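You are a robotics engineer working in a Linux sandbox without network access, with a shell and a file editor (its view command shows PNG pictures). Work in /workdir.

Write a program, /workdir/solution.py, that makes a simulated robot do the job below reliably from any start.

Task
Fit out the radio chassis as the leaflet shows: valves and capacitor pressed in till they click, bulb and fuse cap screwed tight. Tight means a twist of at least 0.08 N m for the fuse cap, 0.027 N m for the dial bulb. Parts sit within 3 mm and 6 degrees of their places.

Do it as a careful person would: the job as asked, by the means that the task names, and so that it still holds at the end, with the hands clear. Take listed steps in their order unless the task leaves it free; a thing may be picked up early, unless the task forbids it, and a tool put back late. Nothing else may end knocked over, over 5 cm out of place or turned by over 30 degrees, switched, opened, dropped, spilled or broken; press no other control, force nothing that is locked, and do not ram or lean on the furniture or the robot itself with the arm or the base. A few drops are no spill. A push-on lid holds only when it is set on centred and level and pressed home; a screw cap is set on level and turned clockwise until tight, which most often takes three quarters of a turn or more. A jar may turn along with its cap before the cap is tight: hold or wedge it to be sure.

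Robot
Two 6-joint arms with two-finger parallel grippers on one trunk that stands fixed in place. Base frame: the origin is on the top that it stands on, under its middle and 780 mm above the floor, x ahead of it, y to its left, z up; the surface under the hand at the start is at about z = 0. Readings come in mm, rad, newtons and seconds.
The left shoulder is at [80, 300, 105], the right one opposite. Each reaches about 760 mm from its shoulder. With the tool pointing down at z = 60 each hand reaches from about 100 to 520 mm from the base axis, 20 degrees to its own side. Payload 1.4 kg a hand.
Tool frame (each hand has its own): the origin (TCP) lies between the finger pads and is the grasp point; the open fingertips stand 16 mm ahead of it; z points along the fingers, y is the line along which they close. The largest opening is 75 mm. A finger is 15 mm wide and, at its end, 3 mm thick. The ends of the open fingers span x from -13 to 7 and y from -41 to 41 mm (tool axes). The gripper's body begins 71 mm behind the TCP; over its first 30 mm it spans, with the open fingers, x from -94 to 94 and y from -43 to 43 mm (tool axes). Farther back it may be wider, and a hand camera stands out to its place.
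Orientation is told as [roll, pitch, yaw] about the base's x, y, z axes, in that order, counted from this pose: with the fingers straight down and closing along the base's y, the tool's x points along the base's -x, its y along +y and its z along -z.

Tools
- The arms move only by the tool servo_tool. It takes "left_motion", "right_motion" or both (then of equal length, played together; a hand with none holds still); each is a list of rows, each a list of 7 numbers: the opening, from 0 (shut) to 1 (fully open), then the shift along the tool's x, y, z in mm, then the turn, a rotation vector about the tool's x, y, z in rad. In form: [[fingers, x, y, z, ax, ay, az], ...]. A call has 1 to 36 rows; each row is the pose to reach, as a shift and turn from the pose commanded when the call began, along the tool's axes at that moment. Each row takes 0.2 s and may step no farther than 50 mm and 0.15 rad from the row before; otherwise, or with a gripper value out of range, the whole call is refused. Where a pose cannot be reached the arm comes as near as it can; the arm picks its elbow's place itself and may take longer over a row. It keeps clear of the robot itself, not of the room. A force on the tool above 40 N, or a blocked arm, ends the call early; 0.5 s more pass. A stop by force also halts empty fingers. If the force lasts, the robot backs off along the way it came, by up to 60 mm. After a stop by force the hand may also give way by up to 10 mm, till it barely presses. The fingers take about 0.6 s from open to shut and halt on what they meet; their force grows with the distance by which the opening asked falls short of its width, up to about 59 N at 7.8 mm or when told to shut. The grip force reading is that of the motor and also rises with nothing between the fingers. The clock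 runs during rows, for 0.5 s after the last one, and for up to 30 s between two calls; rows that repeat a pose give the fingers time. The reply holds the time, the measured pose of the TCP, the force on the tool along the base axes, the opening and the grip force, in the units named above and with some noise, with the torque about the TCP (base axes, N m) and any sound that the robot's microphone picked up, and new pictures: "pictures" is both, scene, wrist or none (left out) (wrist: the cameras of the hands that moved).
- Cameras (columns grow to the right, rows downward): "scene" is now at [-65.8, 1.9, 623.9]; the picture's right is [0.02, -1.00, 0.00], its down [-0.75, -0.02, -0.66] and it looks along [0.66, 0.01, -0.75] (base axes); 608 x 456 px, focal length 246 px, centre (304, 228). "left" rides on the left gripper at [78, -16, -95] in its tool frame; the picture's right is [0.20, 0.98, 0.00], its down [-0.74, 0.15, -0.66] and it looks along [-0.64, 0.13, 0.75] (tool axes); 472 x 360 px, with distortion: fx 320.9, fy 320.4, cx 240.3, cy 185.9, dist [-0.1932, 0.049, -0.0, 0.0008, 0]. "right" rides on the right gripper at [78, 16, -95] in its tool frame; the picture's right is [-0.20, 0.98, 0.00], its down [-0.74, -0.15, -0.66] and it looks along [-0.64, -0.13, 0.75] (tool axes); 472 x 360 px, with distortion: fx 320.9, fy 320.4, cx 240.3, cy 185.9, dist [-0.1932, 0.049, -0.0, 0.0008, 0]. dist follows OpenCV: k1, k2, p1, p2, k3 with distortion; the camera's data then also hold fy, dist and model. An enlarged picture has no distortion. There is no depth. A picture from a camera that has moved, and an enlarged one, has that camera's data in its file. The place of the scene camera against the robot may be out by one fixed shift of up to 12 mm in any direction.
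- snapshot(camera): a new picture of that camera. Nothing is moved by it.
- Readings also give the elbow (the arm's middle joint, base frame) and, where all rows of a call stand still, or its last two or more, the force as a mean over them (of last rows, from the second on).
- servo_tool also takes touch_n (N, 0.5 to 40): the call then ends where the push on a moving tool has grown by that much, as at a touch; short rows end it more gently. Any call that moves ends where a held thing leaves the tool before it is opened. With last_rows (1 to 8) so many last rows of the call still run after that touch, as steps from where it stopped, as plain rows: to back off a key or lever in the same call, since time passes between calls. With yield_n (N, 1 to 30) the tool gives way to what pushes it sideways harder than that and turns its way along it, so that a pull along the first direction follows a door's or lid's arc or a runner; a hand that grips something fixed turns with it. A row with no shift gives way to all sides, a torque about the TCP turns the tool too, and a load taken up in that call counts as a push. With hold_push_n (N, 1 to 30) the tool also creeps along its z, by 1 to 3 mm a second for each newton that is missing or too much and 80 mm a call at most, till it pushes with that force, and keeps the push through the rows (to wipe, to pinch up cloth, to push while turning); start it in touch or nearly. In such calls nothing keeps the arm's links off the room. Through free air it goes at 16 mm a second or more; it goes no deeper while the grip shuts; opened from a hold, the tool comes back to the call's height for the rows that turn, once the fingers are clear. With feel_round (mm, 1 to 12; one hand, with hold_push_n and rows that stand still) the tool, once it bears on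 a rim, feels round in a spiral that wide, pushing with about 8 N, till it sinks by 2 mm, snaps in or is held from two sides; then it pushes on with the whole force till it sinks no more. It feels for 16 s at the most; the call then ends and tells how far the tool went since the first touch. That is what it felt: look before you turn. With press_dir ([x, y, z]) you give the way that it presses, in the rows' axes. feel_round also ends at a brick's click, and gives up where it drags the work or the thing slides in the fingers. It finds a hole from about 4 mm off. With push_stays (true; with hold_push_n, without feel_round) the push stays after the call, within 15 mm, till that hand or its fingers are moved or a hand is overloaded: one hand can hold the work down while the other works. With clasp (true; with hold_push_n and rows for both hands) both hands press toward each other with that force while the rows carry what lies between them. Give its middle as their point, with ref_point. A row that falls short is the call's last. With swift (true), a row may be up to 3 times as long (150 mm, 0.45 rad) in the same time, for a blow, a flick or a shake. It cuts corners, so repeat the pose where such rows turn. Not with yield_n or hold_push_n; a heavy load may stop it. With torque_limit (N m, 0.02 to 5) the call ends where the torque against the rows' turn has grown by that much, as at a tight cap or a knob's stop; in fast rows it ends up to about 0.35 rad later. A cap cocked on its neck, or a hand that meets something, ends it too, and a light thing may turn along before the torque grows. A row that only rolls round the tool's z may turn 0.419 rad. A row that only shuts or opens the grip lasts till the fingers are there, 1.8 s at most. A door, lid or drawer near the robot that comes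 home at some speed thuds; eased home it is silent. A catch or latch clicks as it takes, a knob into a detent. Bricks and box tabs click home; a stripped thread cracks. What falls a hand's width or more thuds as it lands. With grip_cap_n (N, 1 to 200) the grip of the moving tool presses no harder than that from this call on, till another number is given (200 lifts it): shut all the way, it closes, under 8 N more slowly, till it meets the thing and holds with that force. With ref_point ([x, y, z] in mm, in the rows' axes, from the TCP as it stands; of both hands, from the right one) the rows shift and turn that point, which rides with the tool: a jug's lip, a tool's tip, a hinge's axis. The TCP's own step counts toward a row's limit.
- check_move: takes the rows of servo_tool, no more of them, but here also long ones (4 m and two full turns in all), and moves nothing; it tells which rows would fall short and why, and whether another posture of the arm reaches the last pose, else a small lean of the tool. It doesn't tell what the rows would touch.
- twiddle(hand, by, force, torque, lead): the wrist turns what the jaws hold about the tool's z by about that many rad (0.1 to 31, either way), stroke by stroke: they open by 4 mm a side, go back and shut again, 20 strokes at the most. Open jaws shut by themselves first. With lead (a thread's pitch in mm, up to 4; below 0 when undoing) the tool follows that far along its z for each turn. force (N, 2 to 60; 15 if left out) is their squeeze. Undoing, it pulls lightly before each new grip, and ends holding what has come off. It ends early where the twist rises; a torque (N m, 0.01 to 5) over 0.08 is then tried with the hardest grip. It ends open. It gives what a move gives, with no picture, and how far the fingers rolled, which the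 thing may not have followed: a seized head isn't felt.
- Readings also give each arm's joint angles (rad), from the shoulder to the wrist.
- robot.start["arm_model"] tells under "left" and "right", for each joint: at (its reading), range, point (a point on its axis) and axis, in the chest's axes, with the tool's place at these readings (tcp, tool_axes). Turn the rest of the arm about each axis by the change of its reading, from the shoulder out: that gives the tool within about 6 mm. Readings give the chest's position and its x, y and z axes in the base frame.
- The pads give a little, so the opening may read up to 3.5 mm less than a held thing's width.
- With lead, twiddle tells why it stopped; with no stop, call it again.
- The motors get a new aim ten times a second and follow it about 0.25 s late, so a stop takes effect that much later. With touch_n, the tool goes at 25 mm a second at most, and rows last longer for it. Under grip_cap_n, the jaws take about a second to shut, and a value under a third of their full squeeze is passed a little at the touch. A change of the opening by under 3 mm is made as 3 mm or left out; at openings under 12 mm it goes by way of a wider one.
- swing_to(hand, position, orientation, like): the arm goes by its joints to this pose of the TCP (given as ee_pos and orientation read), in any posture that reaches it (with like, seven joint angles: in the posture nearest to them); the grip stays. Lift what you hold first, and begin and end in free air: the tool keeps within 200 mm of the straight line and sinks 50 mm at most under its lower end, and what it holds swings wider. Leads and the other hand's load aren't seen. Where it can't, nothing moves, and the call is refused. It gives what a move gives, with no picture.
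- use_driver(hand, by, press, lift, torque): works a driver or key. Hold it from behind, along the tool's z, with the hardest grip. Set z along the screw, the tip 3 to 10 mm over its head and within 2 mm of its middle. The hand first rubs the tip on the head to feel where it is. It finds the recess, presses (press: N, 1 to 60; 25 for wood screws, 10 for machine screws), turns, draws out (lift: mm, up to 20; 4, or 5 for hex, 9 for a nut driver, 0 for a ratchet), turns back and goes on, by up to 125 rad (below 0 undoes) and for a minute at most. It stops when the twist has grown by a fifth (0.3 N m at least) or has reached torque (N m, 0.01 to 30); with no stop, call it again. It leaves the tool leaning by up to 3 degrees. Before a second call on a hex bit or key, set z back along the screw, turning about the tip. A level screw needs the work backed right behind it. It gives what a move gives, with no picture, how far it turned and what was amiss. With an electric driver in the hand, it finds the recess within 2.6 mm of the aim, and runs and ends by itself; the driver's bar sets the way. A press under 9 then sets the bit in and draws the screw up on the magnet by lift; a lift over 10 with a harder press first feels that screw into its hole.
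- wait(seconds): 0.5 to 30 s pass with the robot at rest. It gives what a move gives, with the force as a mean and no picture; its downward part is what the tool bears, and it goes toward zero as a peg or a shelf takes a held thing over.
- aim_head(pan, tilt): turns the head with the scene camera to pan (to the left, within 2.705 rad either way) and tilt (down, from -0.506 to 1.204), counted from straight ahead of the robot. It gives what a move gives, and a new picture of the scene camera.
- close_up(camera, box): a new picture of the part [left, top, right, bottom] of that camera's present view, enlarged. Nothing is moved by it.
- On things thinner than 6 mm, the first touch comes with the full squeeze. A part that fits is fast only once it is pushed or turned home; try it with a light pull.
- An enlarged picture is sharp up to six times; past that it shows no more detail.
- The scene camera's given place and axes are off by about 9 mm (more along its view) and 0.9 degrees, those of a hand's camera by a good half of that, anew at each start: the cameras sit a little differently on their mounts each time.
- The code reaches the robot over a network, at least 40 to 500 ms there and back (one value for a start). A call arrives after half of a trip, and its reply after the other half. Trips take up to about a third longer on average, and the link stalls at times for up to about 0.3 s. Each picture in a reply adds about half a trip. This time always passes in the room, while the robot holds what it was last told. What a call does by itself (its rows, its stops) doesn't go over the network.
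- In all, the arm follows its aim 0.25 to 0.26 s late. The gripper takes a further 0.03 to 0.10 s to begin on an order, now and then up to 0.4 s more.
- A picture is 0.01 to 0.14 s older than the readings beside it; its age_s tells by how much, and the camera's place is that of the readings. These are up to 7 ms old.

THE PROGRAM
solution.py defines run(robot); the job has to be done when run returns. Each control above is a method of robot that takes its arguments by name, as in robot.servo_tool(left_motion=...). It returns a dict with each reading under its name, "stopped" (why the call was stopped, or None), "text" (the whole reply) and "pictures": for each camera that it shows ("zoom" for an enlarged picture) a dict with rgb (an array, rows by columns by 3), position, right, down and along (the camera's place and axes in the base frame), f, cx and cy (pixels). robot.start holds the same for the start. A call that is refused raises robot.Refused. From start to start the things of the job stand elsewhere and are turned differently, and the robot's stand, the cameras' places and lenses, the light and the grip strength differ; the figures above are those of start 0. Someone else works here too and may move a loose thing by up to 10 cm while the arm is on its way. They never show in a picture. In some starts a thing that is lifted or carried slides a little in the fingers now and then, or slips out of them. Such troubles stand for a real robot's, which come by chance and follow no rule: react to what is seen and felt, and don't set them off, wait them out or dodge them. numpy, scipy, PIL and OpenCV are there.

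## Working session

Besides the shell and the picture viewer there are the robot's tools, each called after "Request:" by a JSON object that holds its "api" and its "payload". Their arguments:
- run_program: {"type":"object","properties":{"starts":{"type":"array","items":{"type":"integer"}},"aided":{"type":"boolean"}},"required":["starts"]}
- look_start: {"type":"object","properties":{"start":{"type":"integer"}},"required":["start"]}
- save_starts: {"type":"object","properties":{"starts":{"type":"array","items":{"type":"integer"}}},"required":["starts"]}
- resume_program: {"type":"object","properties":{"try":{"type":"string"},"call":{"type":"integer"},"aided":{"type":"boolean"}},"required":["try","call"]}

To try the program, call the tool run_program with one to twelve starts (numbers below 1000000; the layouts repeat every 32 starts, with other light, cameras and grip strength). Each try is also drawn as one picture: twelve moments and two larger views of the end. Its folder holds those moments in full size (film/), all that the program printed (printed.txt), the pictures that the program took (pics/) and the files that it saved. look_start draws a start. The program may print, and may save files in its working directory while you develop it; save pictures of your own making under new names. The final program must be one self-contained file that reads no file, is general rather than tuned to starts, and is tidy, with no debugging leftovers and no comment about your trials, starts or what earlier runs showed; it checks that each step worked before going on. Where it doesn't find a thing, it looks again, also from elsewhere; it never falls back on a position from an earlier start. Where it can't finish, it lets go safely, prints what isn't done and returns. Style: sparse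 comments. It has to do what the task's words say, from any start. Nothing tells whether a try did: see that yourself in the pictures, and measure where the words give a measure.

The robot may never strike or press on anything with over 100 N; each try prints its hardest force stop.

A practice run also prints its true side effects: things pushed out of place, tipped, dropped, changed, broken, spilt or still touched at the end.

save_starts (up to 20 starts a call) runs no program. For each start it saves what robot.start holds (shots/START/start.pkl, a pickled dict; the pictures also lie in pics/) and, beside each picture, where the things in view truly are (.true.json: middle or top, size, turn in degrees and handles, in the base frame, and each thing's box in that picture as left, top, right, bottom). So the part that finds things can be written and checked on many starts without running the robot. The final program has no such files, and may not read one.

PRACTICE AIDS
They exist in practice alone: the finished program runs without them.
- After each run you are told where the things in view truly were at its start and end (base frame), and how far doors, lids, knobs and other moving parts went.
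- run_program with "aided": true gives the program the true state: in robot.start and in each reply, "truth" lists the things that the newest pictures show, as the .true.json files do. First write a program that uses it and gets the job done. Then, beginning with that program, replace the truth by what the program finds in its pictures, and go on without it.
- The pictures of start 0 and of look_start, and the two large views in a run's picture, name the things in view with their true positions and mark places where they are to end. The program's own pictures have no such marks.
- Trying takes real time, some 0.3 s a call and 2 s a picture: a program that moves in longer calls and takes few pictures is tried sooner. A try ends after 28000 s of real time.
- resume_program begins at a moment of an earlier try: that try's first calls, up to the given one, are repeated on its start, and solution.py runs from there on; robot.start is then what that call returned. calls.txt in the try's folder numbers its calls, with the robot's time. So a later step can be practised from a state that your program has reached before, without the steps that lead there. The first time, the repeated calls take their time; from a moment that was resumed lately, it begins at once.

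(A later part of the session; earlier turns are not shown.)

```bash
cd /workdir && cat src/plan.py src/dev.py exp4.py exp5.py build.sh f.sh layouts.py lib.py tools.py
```

```text
# ---------------------------------------------------------------- planning

def hold_of(height, tilt, depth):
    """The part's pose in the hand: gripped at this height, the tool tilted off its axis, so far toward the tips."""
    return shift([0.5, 0, depth]) @ about(1, np.pi + tilt) @ shift([0, 0, -height])


def route(arm, goal, solids, held=None):
    """Joint angles to pass on the way to the goal, or None."""
    solids = solids + FLOORS
    start, opening = arm.q, max(arm.opening, 0 if held else arm.grip * FULL)
    ends = arm.gaps(np.array([start, goal]), opening, solids, held, 16)
    tips = arm.tool_at(np.array([start, goal]))[:, :3, 3]
    known = {}

    def free(a, b):
        key = (a.tobytes(), b.tobytes())
        if key not in known:
            q = np.linspace(a, b, int(np.abs((b - a) * [1, 1, 1, 0.7, 0.5, 0.3]).max() / 0.025) + 2)
            away = np.linalg.norm(arm.tool_at(q)[:, None, :3, 3] - tips, axis=-1)
            need = np.minimum(15, (np.minimum(ends, 4) - 1.5 + 0.15 * away).min(1))
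            known[key] = np.all(arm.gaps(q, opening, solids, held, 16) >= need)
        return known[key]

    def length(path):
        return np.linalg.norm(np.diff(path, axis=0) * [1, 1.5, 1, 0.5, 0.3, 0.2], axis=1).sum()

    def raised(q, up, back):
        return np.clip(q + [0, -up - 0.75 * back, back, 0, 0, 0], arm.lo + 0.1, arm.hi - 0.1) if up or back else q

    lifts = [(0, 0), (0.08, 0), (0.18, 0), (0.3, 0), (0.45, 0), (0.15, 0.25), (0.35, 0.35), (0.6, 0.5)]
    paths = sorted(([start, raised(start, *a), raised(goal, *b), goal] for a in lifts for b in lifts), key=length)
    rng = np.random.default_rng(0)
    for _ in range(60):
        a, b = (raised(q, *lifts[rng.integers(len(lifts))]) for q in (start, goal))
        middle = raised((a + b) / 2 + rng.normal(0, [0.3, 0.1, 0.2, 0.3, 0.3, 0.4]), 0.3, 0.2)
        paths.append([start, a, middle, b, goal])
    for path in paths:
        legs = list(zip(path, path[1:]))
        if all(free(a, b) for a, b in legs[:1] + legs[-1:] + legs[1:-1]):
            return path[1:]
    return None


def floor_at(x, y):
    on_board = (np.abs(x) < BOARD_BOX[1][0]) & (np.abs(y) < BOARD_BOX[1][1])
    return np.where((np.abs(x) < BODY[1][0]) & (np.abs(y) < BODY[1][1]), PLATE, np.where(on_board, BOARD, 0))


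def cost_of(arm, stations, solids):
    """For alternatives that each pass the stations (tool poses, opening), how awkward they are."""
    angles = [arm.joints_for(T) for T, _ in stations]
    room = np.min([arm.room(q) for q in angles], 0)
    cost = np.where(room > 0.04, 2 * np.maximum(0, 1 - room / 0.3) ** 2 + 0.25 * np.abs(angles[0][:, 4:]).sum(1), np.inf)
    gap = np.full(len(cost), 12.0)
    for q, (_, opening) in zip(angles, stations):
        ok = np.isfinite(cost) & (gap > 0)
        if ok.any():
            gap[ok] = np.minimum(gap[ok], arm.gaps(q[ok], opening, solids, floors=FLOORS))
    return np.where(gap > 0, cost + 5 * (1 - gap / 12) ** 2, np.inf)


class Move:
    """One carry: the arm takes the part with the tool at pick and brings it to goal with the tool at put."""

    def __init__(self, cost, arm, hold, pick, put, goal):
        self.cost, self.arm, self.hold, self.pick, self.put, self.goal = cost, arm, hold, pick, put, goal


def grip_width(kind, hold):
    return kind.width(apply(inv(hold), [0, 0, 6])[2])


def reach_costs(arm, kind, places, holds, solids, rise=30, back=50, taking=True):
    """For each place of the part and each hold, the cost and the tool pose of the best way round to stand."""
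    upright = abs(places[0][2, 2]) > 0.8
    spins = np.arange(0, 6.28, np.pi / (2 if kind.square else 12 if upright else 18))
    if kind.square and taking and not upright:
        spins = (spins[:, None] + [-0.3, -0.15, 0, 0.15, 0.3]).ravel()
    tools = np.array(places)[:, None, None] @ about(2, spins) @ inv(np.array(holds))[:, None]
    cost = np.full(tools.shape[:3], np.inf)
    widths = np.ceil([grip_width(kind, hold) for hold in holds])
    for width in set(widths):
        chosen = (tools[..., 2, 2] < -0.25) & (np.abs(tools[..., 2, 1]) < 0.6) & (widths == width)[:, None]
        T, free = tools[chosen], width + (10 if taking else 7)
        if len(T):
            stations = [(T @ shift([0, 0, -share * back]), free) for share in (0, 0.5, 1)] + [(shift(rise * UP) @ T, width)]
            cost[chosen] = (12 if kind.square else 5) * np.abs(T[:, 2, 1]) + cost_of(arm, stations, solids)
    return cost.min(2), np.take_along_axis(tools, cost.argmin(2)[..., None, None, None], 2)[:, :, 0]


def carries(arm, kind, start, goals, holds, solids, rise=30):
    """The ways for one arm to carry the part from start to any of the goals, best first. holds: (hold, its cost)."""
    holds, dislike = (np.array(column) for column in zip(*holds))
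    taking, picks = (a[0] for a in reach_costs(arm, kind, [start], holds, solids))
    taking = taking + dislike
    usable = [k for k in np.argsort(taking)[:6 if len(goals) > 4 else 40] if np.isfinite(taking[k])]
    if not usable or not len(goals):
        return []
    leaving, puts = reach_costs(arm, kind, goals, holds[usable], solids, rise, 30, False)
    total = leaving + taking[usable]
    return [Move(total[g, k], arm, holds[usable[k]], picks[usable[k]], puts[g, k], goals[g])
            for g, k in enumerate(total.argmin(1)) if np.isfinite(total[g, k])]


def holds_for(kind, tilts, depths, liked, heights=None):
    return [(hold_of(h, np.radians(t), d), 0.04 * abs(abs(t) - liked) + 0.4 * i + 0.1 * (d - 6))
            for i, h in enumerate(heights or kind.grips) for t in tilts for d in depths]


def resting(kind, x, y, yaw, tilt):
    """The part's pose with its middle over this spot, just touching the floor."""
    T = about(2, yaw) @ about(1, tilt) @ inv(kind.middle)
    return shift([x, y, floor_at(x, y) - apply(T, kind.block.points)[:, 2].min()]) @ T

import pickle as _pk, time as _tm, os as _os
class Spy:
    """development only: logs every call"""
    def __init__(self, robot):
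        self._r = robot; self.Refused = robot.Refused; self.start = robot.start
        self.log = [('start', {}, self._slim(robot.start), '')]; self.note = ''
    def _slim(self, r):
        d = {k: v for k, v in r.items() if k != 'pictures'}
        d['pictures'] = {c: {k: v for k, v in p.items() if k != 'rgb'} for c, p in (r.get('pictures') or {}).items()}
        return d
    def __getattr__(self, name):
        f = getattr(self._r, name)
        def g(**kw):
            r = f(**kw)
            self.log.append((name, kw, self._slim(r), self.note))
            return r
        return g
    def save(self):
        _pk.dump(self.log, open('log.pkl', 'wb'))

def turned_onto(view, contour, span):
    P, t = contour(view.T[:3, 3], 6)
    Pc, tc = apply(inv(view.T), P), t @ view.T[:3, :3]
    keep = view.shows(view.pixels(Pc), -30) & (Pc[:, 2] > 20)
    Pc, tc = Pc[keep], tc[keep]
    best = (-1, np.eye(3))
    angles = np.arange(-span, span + 1e-6, 0.013)
    for rz in np.arange(-round(span / 0.06), round(span / 0.06) + 1) * 0.035:
        for rx in angles:
            Rs = Rot.from_rotvec([[rx, ry, rz] for ry in angles]).as_matrix()
            Q = np.einsum('kij,ni->knj', Rs, Pc)
            uv = view.pixels(Q)
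            s = ((view.edge_support(uv, view.pixels(Q + 0.1 * tc) - uv, 2) - 0.4) * view.shows(uv)).sum(1)
            if s.max() > best[0]: best = (s.max(), Rs[s.argmax()])
    return view.T @ pose(best[1], [0, 0, 0])
def seen(view, contour, T, bodies=()):
    def f(eye, step):
        P,t=contour(eye,step);keep=~hidden(apply(T,P),view.T[:3,3],list(view.covers)+list(bodies),0.5)
        return P[keep],t[keep]
    return f
def locate(views, widths, spread=(15,.05), contour=chassis_edges, bodies=()):
    T0=views[0].T
    f=Fit([(v,seen(v,contour,np.eye(4),bodies)) for v in views],lambda x:[inv(T0@shifted(x))]*len(views),lambda x:x/np.repeat(spread,3),np.zeros(6),widths,3.0)
    for v in views:v.T=T0@shifted(f.x)
    return f
def fit_part(kind,T,views,spread,widths,bodies=()):
    M=T@kind.middle
    def at(x): return shift(M[:3,3]+x[:3])@pose(rot(x[3:6])@M[:3,:3],[0,0,0])@inv(kind.middle)
    f=Fit([(v,seen(v,kind.contour,T,bodies)) for v in views],lambda x:[inv(v.T)@at(x) for v in views],lambda x:np.r_[x/spread,0 if kind.square else 1e3*x[3:6]@T[:3,2]],np.zeros(6),widths,1.5)
    f.T=at(f.x);return f
class Job:
    def __init__(self,robot):
        self.robot=robot;self.arms=[Arm(robot,'left'),Arm(robot,'right')];self.parts=[];self.n=0
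    def scene(self,P):
        pic=self.pic
        V=View(self.robot.close_up(camera='scene',box=box_round(apply(inv(self.Tc),P),pic['f'],(pic['cx'],pic['cy']),(608,456)))['pictures']['zoom']);V.T=self.Tc
        V.covers=sum([hand_covers(A.T,A.opening) for A in self.arms],[])
        return V
    def solids(self,arm,skip=None):
        S=[box_solid(*b) for b in [BODY,CORE,WINDING,BOARD_BOX,([-900,-900,-50],[900,900,0])]+KNOBS]
        S+=[Solid(shift([x,y,PLATE+h/2]),[o,h/2] if n in TUBES else [o,o,h/2]) for n,(x,y,o,i,h) in SOCKETS.items()]
        S+=[box_solid([0,-215,0],[60,215,330],shift([115,0,0])@about(1,0.6))]
        S+=[Solid(arm.stand@shift([0,0,300]),[55,300])]
        S+=[s for A in self.arms if A is not arm for s in A.solids()]
        return S+[p['kind'].solid(p['T']) for p in self.parts if p is not skip]
    def bodies(self,skip=None):
        return [(b,np.eye(4)) for b in CHASSIS]+[(p['kind'].block,p['T']) for p in self.parts if p is not skip]
    def go(self,A,T,held=None,skip=None):
        path=route(A,A.joints_for(T),self.solids(A,skip),held)
        assert path is not None,'no route'
        ok=A.follow(path)
        if not ok: print('STOPPED',A.reply['stopped'])
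    def park(self,A):
        self.go(A,A.stand@pose(heading(A.side*0.35,0.75),[280,A.side*380,320]))
    def setup(self):
        robot=self.robot
        for A in self.arms:
            A.follow(A.joints_for(np.array([pose(heading(0,0.4),[380,A.side*300,220]),pose(heading(A.side*0.35,0.75),[280,A.side*380,320])])))
        self.pic=pic=robot.aim_head(pan=0.0,tilt=0.9)['pictures']['scene']
        cy=[o['centre'][1] for o in robot.start['truth'] if o['name']=='radio chassis'][0]
        self.W=W=shift([-390,-cy,0]);self.Tc=W@camera_pose(pic)
        for A in self.arms:A.stand=W
        v=self.scene(corners([-130,-380,0],[130,380,100]));v.T=turned_onto(v,chassis_edges,0.04);locate([v],[4,3,2,1]);self.Tc=v.T
        vs=[self.scene(corners([-80,y-85,54],[80,y+85,64])) for y in (-85,85)]
        f=locate(vs,[2,1,.5,.5]);self.Tc=vs[0].T
        for A in self.arms:
            s=A.side;views=[]
            for k,(x,y,z,az,tilt,roll) in enumerate([(-70,90,210,-0.6,0.4,0),(-100,30,180,0,0.3,0),(-40,120,180,-1.2,0.3,0),(-40,90,185,-0.6,0.3,0.9),(-60,40,180,-0.6,0.35,-0.9),(-60,30,170,-0.6,0.65,0)]):
                q=A.joints_for(pose(heading(s*az,tilt,s*roll),[x,s*y-cy*.3,z]))
                if A.room(q)<.03:continue
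                A.follow([q]);v=A.look();views.append(v)
                if k<2: v.T=turned_onto(v,chassis_edges,0.15 if k==0 else .05);v.covers=hand_covers(v.T@inv(A.lens),75)
                f=locate([v],[5,4,3,2,1.5,1,.6]);A.add_sighting(v,f.information)
            L0=A.lens;views=views[-3:]+[A.look((60,90,420,340))]
            f=Fit([(v,finger_edges(A.opening)) for v in views],lambda x:[inv(L0@shifted(x))]*len(views),lambda x:x/np.repeat([3,.008],3),np.zeros(6),[2,1.5,1,.6,.4])
            A.finger_sighting=(inv(L0@shifted(f.x)),whitener(f.information,.15,.001));A.calibrate()
            print(A.hand,'fingers',round(f.score,2),f.x[:3],'cal',A.cal[:3],np.degrees(A.cal[3:12]),A.cal[18:21])
            self.park(A)
    def truth(self):
        things={}
        for l in self.robot.log:
            for o in l[2].get('truth') or []: things[tuple(o['centre'])]=o
        names={'dial bulb':BULB,'fuse cartridge':FUSE,'blue capacitor':CAPACITOR,**{k.name:k for k in KINDS}}
        for o in things.values():
            if o['name'] not in names:continue
            kind=names[o['name']];c=apply(self.W,o['centre'])-[1,0,0];y=np.radians(o['yaw']);cz=np.cos(np.radians(o['tilt']))
            if o['tilt']<20: Ts=[shift(c)@about(2,a)@inv(kind.middle) for a in (np.arange(0,1.57,.15) if kind.square else [0])]
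            else: Ts=[shift(c)@about(2,a)@about(1,np.radians(o['tilt']))@inv(kind.middle) for a in np.arange(0,6.28,.13)]
            v=self.scene(c+corners([-50]*3,[50]*3))
            def sc(T):
                P,tt=kind.contour(apply(inv(T),v.T[:3,3]),2);uv=v.project(apply(T,P));return v.edge_support(uv,v.project(apply(T,P+.1*tt))-uv,5).mean()
            f=max((fit_part(kind,T,[v],np.r_[4,4,1.5,[.02 if o['tilt']<20 else .1]*2,.2],[3,2,1,.6]) for T in sorted(Ts,key=sc)[-3:]),key=lambda f:f.score)
            self.parts.append(dict(kind=kind,T=f.T));print(kind.name,round(f.score,2),f.x[:3],f.T[:3,2])
    def draw(self,v,kind,T,tag):
        im=np.clip(v.rgb,0,255).astype(np.uint8).copy();P,_=kind.contour(apply(inv(T),v.T[:3,3]),2)
        for u in v.project(apply(T,P)):cv2.circle(im,tuple(np.round(u).astype(int).tolist()),0,(0,255,0),-1)
        self.n+=1;cv2.imwrite('d%03d_%s.png'%(self.n,tag),im[...,::-1])
    def tell(self,A,tag):
        r=A.reply;print('  [%s] t=%.1f stop=%s F=%s M=%s open=%.1f grip=%.1f T=%s'%(tag,r['time_s'],r['stopped'],A.reading('contact_force'),A.reading('torque'),A.opening,A.reading('gripper_force'),A.T[:3,3]),
            ' | '.join(l for l in r['text'].split('\n') if not l.startswith(('left_','right_','time_s','chest','head pan','truth')))[:700])
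    def plan(self,p,seat,rise,tilts,arms=None):
        kind,X=p['kind'],p['T'];best=(np.inf,)
        spins=about(2,np.arange(0,6.28,np.pi/2 if kind.square else np.pi/12))
        for A in arms or self.arms:
            S=self.solids(A,p)
            for h in kind.grips:
                for tilt in tilts:
                    for depth in ((6,) if X[2,2]>.7 and kind.length>40 else (6,10)):
                        H=hold_of(h,tilt,depth);w=kind.width(h)
                        pick=X@spins@inv(H);put=seat@spins@inv(H)
                        c1=cost_of(A,[(pick,w+14),(pick@shift([0,0,-25]),w+14),(pick@shift([0,0,-50]),w+14),(shift(30*UP)@pick,w)],S)
                        if not np.isfinite(c1.min()):continue
                        c2=cost_of(A,[(put,w+6),(put@shift([0,0,-30]),w+6),(shift(rise*UP)@put,w)],S)
                        c=c1.min()+c2.min()+abs(tilt-.3)*3
                        if c<best[0]:best=(c,A,H,pick[c1.argmin()],put[c2.argmin()],w,tilt,h)
        return best
    def pick(self,p,A,H,pick,w,force):
        kind=p['kind'];A.grip=min(1,(w+14)/FULL)
        self.go(A,pick@shift([0,0,-50]))
        v=A.look_at(apply(p['T'],corners(*kind.box)));up=p['T'][2,2]>.7
        f=fit_part(kind,p['T'],[v],np.r_[4,4,1,[.01 if up else .05]*2,.1],[3,2,1,.6],self.bodies(p));self.draw(v,kind,f.T,'pre')
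        print('  pre',round(f.score,2),f.x[:3],np.degrees(f.x[3:]));pick=f.T@inv(p['T'])@pick;p['T']=f.T
        A.glide(pick@shift([0,0,-45]),pick);A.glide(pick);self.tell(A,'at')
        A.open_to(0,1,grip_cap_n=force);self.tell(A,'shut');H=inv(A.T)@p['T']
        A.glide(shift(30*UP)@A.T);self.tell(A,'lifted')
        return self.in_hand(A,kind,H)
    def in_hand(self,A,kind,H):
        T=A.T@H;v=A.look_at(apply(T,corners(*kind.box)))
        f=fit_part(kind,T,[v],np.r_[2,2,2,[.05]*3],[2,1.5,1,.5]);H2=inv(v.tool)@f.T;self.draw(v,kind,f.T,'hand')
        print('  in hand',round(f.score,2),'foot moved',H2[:3,3]-H[:3,3],'axis',H2[:3,2],np.degrees(angle_between(H2[:3,2],H[:3,2])))
        return H2
    def over(self,p,A,H,put,seat,z):
        kind=p['kind']
        def goal(z):
            X=put@H;return shift(seat[:3,3]+z*UP)@turn_to(X[:3,2],UP)@shift(-X[:3,3])@put
        self.go(A,goal(z+25),(kind,H),p)
        v=A.look();T0=v.T;f=locate([v],[2,1.5,1,.6],(3,.01),bodies=self.bodies(p)[5:]+[(kind.block,A.T@H)]);print('  chassis',round(f.score,2),f.count,twist_of(inv(T0)@v.T)[:3]);A.add_sighting(v,f.information)
        H=self.in_hand(A,kind,H)
        A.glide(goal(z));A.settle(goal(z),.3,H[:3,3]);print('  over: off',(A.T@H)[:3,3]-seat[:3,3],(A.T@H)[:3,2])
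        self.both(A,kind,H,'over')
        return H
    def both(self,A,kind,H,tag):
        T=A.T@H;P=apply(T,corners([-25,-25,-15],[25,25,kind.length]))
        self.draw(A.look_at(P),kind,T,tag);self.draw(self.scene(P),kind,T,tag+'S')
    def push(self,A,H,force,feel=None,rows=3):
        o=dict(feel_round=feel) if feel else {}
        A.send([[A.grip,0,0,0,0,0,0]]*rows,hold_push_n=force,press_dir=A.row_axis(-UP),**o);self.tell(A,'push %s %s'%(force,feel));print('    foot',(A.T@H)[:3,3],(A.T@H)[:3,2])
    def release(self,p,A,H,w):
        p['T']=A.T@H
        A.open_to(w+8,3);self.tell(A,'open');A.glide(A.T@shift([0,0,-30]),shift(25*UP)@A.T@shift([0,0,-45]))
    def seat(self,name): return shift([*SOCKETS[name][:2],PLATE])
def run(robot):
    np.set_printoptions(precision=2,suppress=True,linewidth=200)
    robot=Spy(robot);J=Job(robot)
    try:
        J.setup();J.truth()
        for kind,name,force in ((LARGE,'large valve',30),(RED,'red valve',50),(FUSE,'fuse',20),(COPPER,'copper coil',30),(CAPACITOR,'capacitor',50),(SMALL,'left',50)):
          for p in [p for p in J.parts if p['kind'] is kind]:
            seat=J.seat(name);rim=SOCKETS[name][4]
            b=J.plan(p,seat,rim+28,np.radians([10,20,30,40] if p['T'][2,2]>.7 else [-60,-52,55,60,65]))
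            if len(b)==1:print(kind.name,'no plan');continue
            c,A,H,pick,put,w,tilt,h=b;print(kind.name,A.hand,'cost %.1f tilt %.0f h %d'%(c,np.degrees(tilt),h),A.joints_for(pick),A.joints_for(put))
            H=J.pick(p,A,H,pick,w,force);H=J.over(p,A,H,put,seat,rim+3)
            J.push(A,H,12,3);J.both(A,kind,H,'felt');J.push(A,H,30 if kind is not FUSE else 8,None,12);J.both(A,kind,H,'pushed');H=J.in_hand(A,kind,H)
            J.release(p,A,H,w);J.park(A)
            v=J.scene(apply(seat,corners([-25,-25,0],[25,25,kind.length])));f=fit_part(kind,seat,[v],np.r_[.5,.5,5,.05,.05,.05],[3,2,1,.5],J.bodies(p));print('  end',round(f.score,2),f.x[:3],np.degrees(f.x[3:]));J.draw(v,kind,f.T,'end')
            break
    finally: robot.save()

exec(open('/workdir/exp4.py').read().split('def run(')[0])
CLUTTER=[box_solid([-165,-620,0],[-75,-445,52]),box_solid([70,-556,0],[270,-440,85]),box_solid([0,-495,0],[70,-475,14])]
STEPS=[(BULB,'bulb'),(FUSE,'fuse'),(CAP,'fuse'),(LARGE,'large valve'),(CAPACITOR,'capacitor'),(RED,'red valve'),(SMALL,'left'),(SMALL,'middle'),(SMALL,'right'),(CAN,'left'),(CAN,'middle'),(CAN,'right'),(COPPER,'copper coil'),(SILVER,'silver coil')]
class Trouble(Exception):pass
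class Job5(Job):
    def solids(self,arm,skip=None):
        return FIXTURES+CLUTTER+[Solid(arm.stand@shift([0,0,300]),[55,300])]+[s for A in self.arms if A is not arm for s in A.solids()]+[p['kind'].solid(p['T']) for p in self.parts if p is not skip]
    def spots(self,p,room,count):
        xy=[(x,y) for x in np.arange(-270,-139,32) for y in np.arange(-330,331,33)]+[(x,s*y) for x in (-70,-25,20,65) for y in (225,275,325) for s in (1,-1)]
        P=np.array([[x,y,floor_at(x,y)+10] for x,y in xy],np.float32)
        gap=np.min([s.distance(P) for s in self.solids(self.arms[0],p)],0)
        gap=np.minimum(gap,np.abs(FLOORS[0].distance(P*[1,1,0]+[0,0,-100])*0+np.maximum(np.abs(P[:,0])-115,np.abs(P[:,1])-375))+18)
        cost=np.linalg.norm(P-p['T'][:3,3],axis=1)/100+np.hypot(P[:,0]+170,P[:,1])/100-np.minimum(gap,110)/30
        return [xy[k] for k in np.argsort(cost) if gap[k]>room][:count]
    def best(self,p,T,goals,holds,rise=30):
        return sorted(sum([carries(A,p['kind'],T,goals,holds,self.solids(A,p),rise) for A in self.arms],[]),key=lambda m:m.cost)
    def stand_up(self,p,T,seat,rise):
        kind=p['kind'];holds=holds_for(kind,[-65,-55,-48,55,62,68],(6,9,11),55)
        if kind is BULB: return self.best(p,T,[seat],holds,rise)
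        spots=self.spots(p,40,24)
        if kind.length<40: spots=[(-55,-140),(-62,-14),(-62,41),(-62,-71),(-62,98)]
        return self.best(p,T,[resting(kind,x,y,a,0) for x,y in spots for a in ((0,.5,1) if kind.square else (0,))],holds)
    def next_move(self,p,seat,rise):
        kind,T=p['kind'],p['T']
        if T[2,2]>.8:
            m=self.best(p,T,[seat],holds_for(kind,[0,10,20,30,40],(6,) if kind.length>40 else (9,12),0 if kind is CAP else 18),rise)
            return m[0] if m else None
        m=self.stand_up(p,T,seat,rise)
        if m and m[0].cost<(11 if kind is BULB else 6):return m[0]
        holds=holds_for(kind,[t for t in range(-120,121,15) if abs(t)>50],(6,9,11,13),90,[kind.length/2]+kind.grips if kind in (SMALL,CAN,CAPACITOR,COPPER,SILVER,FUSE,CAP) else None)
        goals=[resting(kind,x,y,a,np.pi/2) for x,y in self.spots(p,kind.length/2+25,8) for a in np.arange(0,6.28,np.pi/4)]
        first=self.best(p,T,goals,holds);second=holds_for(kind,[55,62,68],(6,9,11),55)
        for f in first:
            c=[reach_costs(A,kind,[f.goal],[h for h,_ in second],self.solids(A,p))[0].min() for A in self.arms[:: 1 if f.arm.side>0 else -1][:1]];f.cost+=min(c)
        first=sorted([f for f in first if np.isfinite(f.cost)],key=lambda f:f.cost)
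        for f in first[:6]:
            n=self.stand_up(p,f.goal,seat,rise)
            if n and (not m or n[0].cost<m[0].cost-2):return f
        return m[0] if m else None
    def measure(self,A,kind,H,p,tag):
        v=A.look();z=A.look_at(apply(A.T@H,corners([-22,-22,-12],[22,22,kind.length])));T0=v.T
        f=locate([v,z],[2,1.5,1,.5],(3,.01),bodies=self.bodies(p)[5:]+[(kind.block,A.T@H)])
        tool=v.T@inv(A.lens)
        for w in (v,z):w.covers=hand_covers(tool,A.opening)
        g=fit_part(kind,tool@H,[z],np.r_[1.5,1.5,1.5,[.04]*3],[1.5,1,.5]);self.draw(z,kind,g.T,tag)
        H2=inv(tool)@g.T
        print('  %s chassis %.2f tool err'%(tag,f.score),tool[:3,3]-A.T[:3,3],'part %.2f'%g.score,'slid',H2[:3,3]-H[:3,3],'%.1f deg'%np.degrees(angle_between(H2[:3,2],H[:3,2])),'FOOT',g.T[:3,3]-self.aim[:3,3],g.T[:2,2],'F',A.reading('contact_force'))
        return tool,H2,v,f
    def insert(self,p,A,H,put,seat,rim):
        kind=p['kind'];self.aim=seat;top={CAN:64,CAP:37}.get(kind,rim)
        def goal(z):
            X=put@H;return shift(seat[:3,3]+z*UP)@turn_to(X[:3,2],UP)@shift(-X[:3,3])@put
        self.go(A,goal(top+(18 if top==rim else 8)),(kind,H),p)
        tool,H,v,f=self.measure(A,kind,H,p,'high');A.add_sighting(v,f.information)
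        A.glide(goal(top+3),goal(rim+3))
        for attempt in range(4):
            tool,H,v,f=self.measure(A,kind,H,p,'hover');fix=A.T@inv(tool)
            A.settle(fix@goal(rim+2),.25,H[:3,3]);print('   settled',(inv(fix)@A.T@H)[:3,3]-seat[:3,3],A.reply['time_s'])
            A.glide(shift(-7*UP)@A.T,step=2.5)
            tool,H,v,f=self.measure(A,kind,H,p,'down')
            if (tool@H)[2,3]<seat[2,3]+rim-2.5:break
            A.glide(shift(8*UP)@A.T)
        else: print('NOT IN')
        A.glide(shift((seat[2,3]-(tool@H)[2,3]-1+{CAP:11,BULB:2}.get(kind,0))*UP)@A.T,step=3)
        tool,H,v,f=self.measure(A,kind,H,p,'bottom')
        return H
    def screw(self,p,A,seat,torque,force):
        kind=p['kind']
        for k in range(3):
            A.reply=self.robot.twiddle(hand=A.hand,by=3.0,force=force,torque=torque,lead=2.0);self.tell(A,'twiddle');A.grip=A.opening/FULL
            v=A.look();z=A.look_at(apply(seat,corners([-22,-22,0],[22,22,45])));locate([v,z],[3,2,1.5,1,.5],(3,.01),bodies=self.bodies()[5:])
            g=max((fit_part(kind,shift(dz*UP)@p['T'],[z],np.r_[1,1,4,[.04]*3],[2,1.5,1,.5]) for dz in (-4,0)),key=lambda g:g.score);self.draw(z,kind,g.T,'tw');print('   part %.2f'%g.score,g.T[:3,3]-seat[:3,3],g.T[:2,2],[ (o['name'],o['centre'],o['yaw'],o.get('tilt')) for o in self.robot.log[-1][2].get('truth') or [] if o['name'].endswith(kind.name)]);p['T']=g.T
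    def do(self,p,name):
        kind=p['kind'];seat=shift([*SOCKETS[name][:2],PLATE+.7]);rim=SOCKETS[name][4]-.7
        if kind is CAP: goal=shift(12*UP)@seat
        else: goal=seat
        for hop in range(4):
            m=self.next_move(p,goal,75 if kind is CAN else 35)
            if m is None:print(kind.name,'NO PLAN');return
            A=m.arm;w=grip_width(kind,m.hold);tilt=np.degrees(np.arctan2(-m.hold[0,2],-m.hold[2,2]))
            print(kind.name,A.hand,'cost %.1f tilt %.0f'%(m.cost,tilt),'to',m.goal[:3,3],m.goal[:3,2])
            for B in self.arms:
                if B is not A and B.T[2,3]<280:self.park(B)
            H=self.pick(p,A,m.hold,m.pick,w,200)
            if m.goal is not goal:
                def at(z):
                    X=m.put@H@kind.middle;G=m.goal@kind.middle;return shift(G[:3,3]+z*UP)@turn_to(X[:3,2],G[:3,2])@shift(-X[:3,3])@m.put
                self.go(A,at(25),(kind,H),p);H=self.in_hand(A,kind,H);A.glide(at(4));A.glide(at(-1.5),step=2.5);self.tell(A,'down')
                self.release(p,A,H,w);p['T']=m.goal;continue
            H=self.insert(p,A,H,m.put,seat,rim)
            if kind in (LARGE,RED,CAPACITOR,SMALL):
                for F in (12,18,24,30):
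                    A.push(F,8);self.tell(A,'push %d'%F)
                    if A.heard():break
                A.push(1,8);self.tell(A,'relax');self.measure(A,kind,H,p,'seated')
            if kind is CAP and tilt<5:
                p['T']=A.T@H;self.screw(p,A,seat,.12,25);A.open_to(w+10);A.glide(A.T@shift([0,0,-35]))
            else:
                self.release(p,A,H,w)
                if kind in (CAP,BULB):
                    p['T']=shift([*seat[:2,3],p['T'][2,3]]);R=self.arms[1]
                    if A is not R:self.park(A)
                    Hs=[hold_of(kind.grips[0],0,9)];c,T=reach_costs(R,kind,[p['T']],Hs,self.solids(R,p),10,30);print('regrasp',c,R.joints_for(T[0,0]));T=T[0,0];R.grip=(w+12)/FULL;A=R
                    self.go(A,T@shift([0,0,-30]));v=A.look();f=locate([v],[2,1.5,1,.6],(3,.01),bodies=self.bodies()[5:]);A.add_sighting(v,f.information)
                    A.glide(T);A.glide(T);self.screw(p,A,seat,.05 if kind is BULB else .12,12 if kind is BULB else 25);A.open_to(w+10);A.glide(A.T@shift([0,0,-35]))
            self.park(A);p['done']=True
            v=self.scene(apply(seat,corners([-25,-25,0],[25,25,kind.length+10])));f=max((fit_part(kind,shift(dz*UP)@goal,[v],np.r_[.5,.5,5,.05,.05,.05],[2,1,.5],self.bodies(p)) for dz in (0,4)),key=lambda f:f.score);print('  END',round(f.score,2),f.T[:3,3]-seat[:3,3],f.T[:2,2]);self.draw(v,kind,f.T,'end');p['T']=f.T
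            return
def run(robot):
    np.set_printoptions(precision=2,suppress=True,linewidth=200)
    robot=Spy(robot);J=Job5(robot)
    try:
        J.setup();J.truth()
        for kind,name in STEPS:
            ps=[p for p in J.parts if p['kind'] is kind and 'done' not in p]
            if not ps or name in ('middle','right','large valve','red valve'):continue
            J.do(min(ps,key=lambda p:abs(p['T'][1,3]-200)),name)
    finally: robot.save()
#!/bin/sh
cd /workdir; cat src/kin.py src/vis.py src/model.py src/arm.py src/plan.py src/dev.py "$@" > solution.py; python3 -m py_compile solution.py
#!/bin/sh
sed -e 's/[a-z]* joints allow a turn[^]]*\]//' -e 's/| stopped in row.*//' -e 's/; the commanded pose is now the measured one/ CM/' "$@" | cut -c1-${W:-240}
from lib import *
NAMES={'dial bulb':BULB,'fuse cartridge':FUSE,'blue capacitor':CAPACITOR,**{k.name:k for k in KINDS}}
def layout(s,rng):
    th={}
    for f in glob.glob('shots/%d/pics/*.true.json'%s):
        j=json.load(open(f));j=j if isinstance(j,list) else j.get('things',j)
        for o in j: th[(o['name'],tuple(o['centre']))]=o
    cy=[o['centre'][1] for o in th.values() if o['name']=='radio chassis'][0];W=shift([-390,-cy,0])
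    class R: start=pickle.load(open('shots/%d/start.pkl'%s,'rb'))
    arms=[Arm(R,'left'),Arm(R,'right')]
    for A in arms:A.stand=W
    parts=[]
    for o in th.values():
        if o['name'] not in NAMES:continue
        k=NAMES[o['name']];c=apply(W,o['centre']);y=np.radians(o['yaw']);t=np.radians(o['tilt'])
        if o['tilt']<20:T=shift(c)@about(2,y)@inv(k.middle)
        else:
            if abs(o['tilt']-90)>6: y=np.pi*(t<1.57)+rng.uniform(-.5,.5)-np.pi   # across the board's front edge
            else: y=y+np.pi/2*rng.choice([-1,1])
            T=shift(c)@about(2,y)@about(1,t)@inv(k.middle)
        parts.append((k,T))
    return arms,parts,W
CLUTTER=[box_solid([-165,-620,0],[-75,-445,52]),box_solid([70,-556,0],[270,-440,85]),box_solid([0,-495,0],[70,-475,14])]
from tools import *
for _f in ('kin','vis','model','arm','plan'): exec(open('/workdir/src/%s.py'%_f).read())
import pickle,glob,json,os,sys
import numpy as np,cv2
from PIL import Image
from mont import mont
np.set_printoptions(precision=2,suppress=True,linewidth=200)
def load(run):
    """list of dicts for each picture: name, kw, reply, note, pic, state (last reply with readings)"""
    if not os.path.isdir(run): run='runs/'+run
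    log=pickle.load(open(run+'/log.pkl','rb'))
    files=sorted(glob.glob(run+'/pics/*.png'),key=lambda f:(int(os.path.basename(f).split('_')[0]),f))
    groups={}
    for f in files: groups.setdefault(int(os.path.basename(f).split('_')[0]),[]).append(f)
    groups=[groups[k] for k in sorted(groups)]
    out=[];g=0;state=None
    for i,(name,kw,r,note) in enumerate(log):
        if 'left_ee_pos' in r: state=r
        if r['pictures']:
            for f in groups[g]:
                c=os.path.basename(f)[:-4].split('_')[1]
                out.append(dict(i=i,name=name,kw=kw,reply=r,note=note,cam=kw.get('camera',c),file=f,meta=r['pictures'][c],state=state))
            g+=1
    return log,out
def pic(e):
    return dict(e['meta'],rgb=np.array(Image.open(e['file']).convert('RGB')))
```

```bash
cd /workdir && ls runs runs/008_start3 && W=230 ./f.sh runs/008_start3/printed.txt
```

```text
runs:
002_start0
003_start0
004_start0
004_start4
005_start0
005_start2
006_start0
006_start4
006_start9
007_start0
007_start8
008_start13
008_start3

runs/008_start3:
calls.txt
d001_pre.png
d002_hand.png
d003_high.png
d004_hover.png
d005_down.png
d006_bottom.png
d007_end.png
d008_pre.png
d009_hand.png
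d010_high.png
d011_hover.png
d012_down.png
d013_hover.png
d014_down.png
d015_hover.png
d016_down.png
d017_hover.png
d018_down.png
d019_bottom.png
d020_tw.png
d021_tw.png
d022_tw.png
d023_end.png
d024_pre.png
d025_hand.png
d026_hand.png
film
film.png
log.pkl
pics
printed.txt
solution.py
left fingers 0.85 [ 0.96 -1.22  0.21] cal [3.13 1.41 3.01] [ 0.07  0.06  0.03  0.03 -0.57 -0.15  0.75  0.43 -1.61] [-2.51 -2.24 11.34]
right fingers 0.91 [-1.25 -0.69  0.83] cal [-5.16  0.16  1.8 ] [-0.35 -0.29 -0.22 -0.22 -0.46 -0.38 -0.61 -0.26  1.72] [-5.35 -3.29 -6.25]
screening can 0.77 [-0.16  0.81  1.38] [ 0.01 -0.    1.  ]
screening can 0.73 [ 0.25 -1.03  0.63] [ 0.01 -0.    1.  ]
silver coil 0.85 [ 1.09  2.31 -0.08] [-0.   -0.01  1.  ]
copper coil 0.92 [ 1.16 -1.59 -0.26] [-0.  0.  1.]
fuse 0.78 [ 0.1  -0.94  0.15] [-0.01  0.01  1.  ]
small valve 0.61 [ 0.01  1.09 -0.31] [ 0.99 -0.04  0.16]
small valve 0.46 [0.63 2.24 0.05] [ 0.57  0.82 -0.03]
small valve 0.61 [0.63 1.11 0.19] [-0.08  1.   -0.02]
large valve 0.6 [0.49 0.96 0.52] [-0. -0.  1.]
red valve 0.75 [ 0.12 -0.55  0.42] [-0.88 -0.47  0.07]
capacitor 0.86 [ 1.04 -1.87 -0.25] [-0.48  0.88 -0.  ]
fuse cap 0.88 [ 0.9  -1.86 -0.88] [-0.01  0.01  1.  ]
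bulb 0.83 [ 0.23 -1.45  0.09] [-0.88  0.48  0.01]
screening can 0.79 [-0.42  1.84  1.18] [0.01 0.   1.  ]
bulb NO PLAN
fuse right cost 2.7 tilt 20 to [  45.7  -135.95   57.5 ] [0. 0. 1.]
  pre 0.77 [-0.43  0.58 -0.32] [ 0.22 -0.16  0.  ]
  [at] t=74.3 stop=None F=[4.0, 2.8, 1.3] M=[0.04, 0.0, -0.01] open=27.2 grip=0.0 T=[-117.43 -188.74   49.84] 
  [shut] t=75.5 stop=None F=[1.3, 0.4, -0.1] M=[0.04, 0.04, -0.03] open=11.6 grip=52.9 T=[-117.53 -188.84   49.75] 
  [lifted] t=77.2 stop=None F=[0.0, 0.3, -2.9] M=[0.04, -0.04, 0.01] open=11.6 grip=53.1 T=[-117.13 -188.3    79.65] 
  in hand 0.78 foot moved [-1.11 -0.92 -0.16] axis [-0.33  0.01 -0.94] 1.048213929931851
  high chassis 0.90 tool err [1.45 1.04 1.26] part 0.80 slid [-0.23 -0.03  0.28] 0.8 deg FOOT [ 0.11  1.61 39.26] [-0.02 -0.02] F [-6.4, -2.8, -3.4]
  hover chassis 0.89 tool err [ 0.76  0.14 -0.04] part 0.80 slid [-0.12  0.1   0.08] 0.6 deg FOOT [ 1.38  0.99 23.38] [ 0.   -0.02] F [0.1, -0.8, 1.5]
   settled [-0.37 -0.04 20.01] 91.6
  down chassis 0.87 tool err [ 1.19 -0.08 -0.15] part 0.72 slid [-0.19 -0.13  0.09] 0.2 deg FOOT [ 1.55  0.45 16.32] [-0.01 -0.  ] F [5.4, 2.5, 5.2]
  bottom chassis 0.87 tool err [1.07 0.18 1.77] part 0.59 slid [-1.29  0.02  0.42] 1.4 deg FOOT [3.   1.58 9.39] [-0.04 -0.03] F [-1.7, -0.9, 16.9]
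  [open] t=99.3 stop=None F=[-0.3, -1.1, 1.0] M=[0.0, 0.06, 0.03] open=21.5 grip=0.1 T=[  41.59 -137.95   95.3 ] 
  END 0.57 [-0.73  0.3   9.09] [0.05 0.  ]
fuse cap right cost 1.6 tilt 20 to [  45.7  -135.95   69.5 ] [0. 0. 1.]
  pre 0.9 [ 0.    1.54 -0.24] [-0.  -0.1  0. ]
  [at] t=111.3 stop=None F=[-1.3, 0.4, -0.4] M=[0.04, 0.03, -0.03] open=40.5 grip=0.1 T=[ -40.75 -328.94   36.03] 
  [shut] t=112.4 stop=None F=[4.0, 0.7, 1.4] M=[0.01, 0.05, -0.02] open=25.5 grip=53.1 T=[ -40.65 -329.15   35.63] 
  [lifted] t=114.1 stop=None F=[-0.5, -0.2, -2.7] M=[-0.01, -0.06, -0.01] open=25.6 grip=53.1 T=[ -39.26 -329.6    64.33] 
  in hand 0.84 foot moved [-0.63  0.14 -0.85] axis [-0.39 -0.   -0.92] 2.9860387632413574
  high chassis 0.85 tool err [ 0.78  0.22 -0.08] part 0.79 slid [-0.62 -0.09  0.73] 2.3 deg FOOT [ 0.55 -0.06 46.55] [-0.03 -0.03] F [1.7, -0.5, 1.5]
  hover chassis 0.88 tool err [ 0.88 -1.3  -0.44] part 0.81 slid [-0.3  -0.05  0.15] 1.0 deg FOOT [ 0.57 -0.89 20.65] [-0.02 -0.  ] F [-1.9, -2.3, -0.5]
   settled [ 0.14  0.1  21.59] 128.9
  down chassis 0.87 tool err [ 1.01 -1.05  0.03] part 0.82 slid [-0.01 -0.01 -0.07] 0.1 deg FOOT [ 0.43  0.55 18.56] [-0.01 -0.  ] F [3.9, 1.5, 7.1]
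  hover chassis 0.87 tool err [ 0.95 -0.67 -0.31] part 0.82 slid [0.1  0.01 0.01] 0.1 deg FOOT [ 1.58  1.07 24.2 ] [-0.01 -0.  ] F [-5.3, -2.8, -3.3]
   settled [-0.23 -0.01 21.46] 138.7
  down chassis 0.87 tool err [ 1.01 -1.04  0.15] part 0.83 slid [-0.06 -0.01 -0.03] 0.0 deg FOOT [ 0.13  0.58 18.59] [-0.01 -0.  ] F [-3.6, -2.0, 3.4]
  hover chassis 0.87 tool err [ 0.94 -1.24 -0.34] part 0.81 slid [ 0.09  0.03 -0.05] 0.1 deg FOOT [ 1.16  1.27 23.7 ] [-0.01 -0.  ] F [-6.5, -4.1, -2.5]
   settled [ 0.   -0.5  21.19] 151.8
  down chassis 0.88 tool err [ 0.94 -0.96  0.38] part 0.83 slid [-0.09 -0.    0.03] 0.1 deg FOOT [ 0.9   0.65 18.53] [-0. -0.] F [-3.7, -2.0, 3.8]
  hover chassis 0.87 tool err [ 1.05 -1.12 -0.3 ] part 0.83 slid [0.07 0.02 0.01] 0.2 deg FOOT [ 2.13  1.21 24.22] [-0. -0.] F [-5.9, -3.4, -1.9]
   settled [-1.21  0.31 19.05] 164.8
  down chassis 0.87 tool err [ 0.9  -0.75  0.68] part 0.83 slid [-0.07 -0.01  0.05] 0.1 deg FOOT [-0.84  0.49 18.58] [-0.01 -0.  ] F [2.8, 0.2, 11.5]
NOT IN
  bottom chassis 0.88 tool err [ 0.74 -0.5   0.85] part 0.83 slid [-0.03 -0.02  0.03] 0.2 deg FOOT [-0.82  0.97 18.53] [-0.01 -0.  ] F [1.8, 1.2, 12.7]
  [open] t=173.3 stop=None F=[0.2, 1.0, 1.7] M=[-0.02, 0.02, -0.02] open=34.6 grip=0.1 T=[  40.53 -136.5   102.93] 
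regrasp [[inf]] [ 0.41  0.86  0.7   1.59 -0.01  0.41]
  [twiddle] t=209.8 stop=the arm has no room for the strokes F=[5.0, 1.4, 4.1] M=[-0.07, 0.06, 0.03] open=26.2 grip=25.8 T=[  46.4  -137.85  116.06] fingers rolled: 1.326 | strokes: 4 | stopped: the arm has no room for the strokes
   part 0.84 [ 1.71 -2.57 19.73] [0.01 0.02] [('fuse cap', [437.0, -118.0, 93.0], 147.0, 1)]
  [twiddle] t=236.5 stop=the arm has no room for the strokes F=[-2.3, -0.6, -0.4] M=[-0.05, -0.03, -0.01] open=25.8 grip=26.1 T=[  49.38 -141.56  117.85] fingers rolled: 0.052 | strokes: 3 | stopped: the arm has no room for the st
   part 0.85 [ 4.1  -2.06 20.54] [0.01 0.02] [('fuse cap', [439.0, -117.0, 94.0], 151.0, 1)]
  [twiddle] t=269.5 stop=the grip shut on nothing F=[-0.9, 0.0, 0.3] M=[0.05, -0.01, 0.02] open=0.0 grip=16.9 T=[  46.89 -148.99  116.57] fingers rolled: 0.035 | strokes: 2 | stopped: the grip shut on nothing
   part 0.18 [ 2.   -1.74 14.16] [0.02 0.03] [('fuse cap', [437.0, -110.0, 92.0], -135.0, 5)]
  END 0.15 [ 0.03  0.95 17.87] [ 0.01 -0.03]
capacitor right cost 1.7 tilt -90 to [-230.04 -173.96   15.05] [ 0.71 -0.71  0.  ]
  pre 0.91 [-0.61  3.28  1.46] [-0.47 -0.26 -0.06]
  [at] t=286.6 stop=None F=[1.5, -0.4, 1.1] M=[0.04, 0.05, 0.02] open=44.1 grip=0.0 T=[  28.33 -350.57   31.1 ] 
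  [shut] t=287.7 stop=None F=[1.9, -0.7, 2.4] M=[-0.01, 0.01, -0.01] open=28.7 grip=52.8 T=[  28.24 -350.87   31.01] 
  [lifted] t=289.5 stop=None F=[0.3, -0.3, -3.0] M=[-0.01, -0.01, -0.01] open=28.7 grip=52.7 T=[  28.67 -350.35   58.06] 
  in hand 0.9 foot moved [-0.58  0.4  -1.56] axis [ 1.   -0.    0.01] 0.5489273577005881
  in hand 0.88 foot moved [-0.02  0.14  0.29] axis [ 1.   -0.    0.01] 0.3172704059189739
  [down] t=301.5 stop=None F=[-0.3, -0.5, 17.0] M=[0.22, 0.33, 0.08] open=28.7 grip=52.9 T=[-196.15 -208.07   20.6 ] 
  [open] t=304.3 stop=None F=[-0.9, -0.4, -0.1] M=[-0.01, 0.01, 0.01] open=38.8 grip=0.1 T=[-195.46 -207.87   21.7 ] 
capacitor right cost 2.8 tilt 62 to [-206.   66.    0.] [0. 0. 1.]
Traceback (most recent call last):
  File "solution.py", line 999, in run
    J.do(min(ps,key=lambda p:abs(p['T'][1,3]-200)),name)
    ~~~~^^^^^^^^^^^^^^^^^^^^^^^^^^^^^^^^^^^^^^^^^^^^^^^^
  File "solution.py", line 966, in do
    H=self.pick(p,A,m.hold,m.pick,w,200)
  File "<string>", line 120, in pick
  File "<string>", line 51, in go
AssertionError: no route
```

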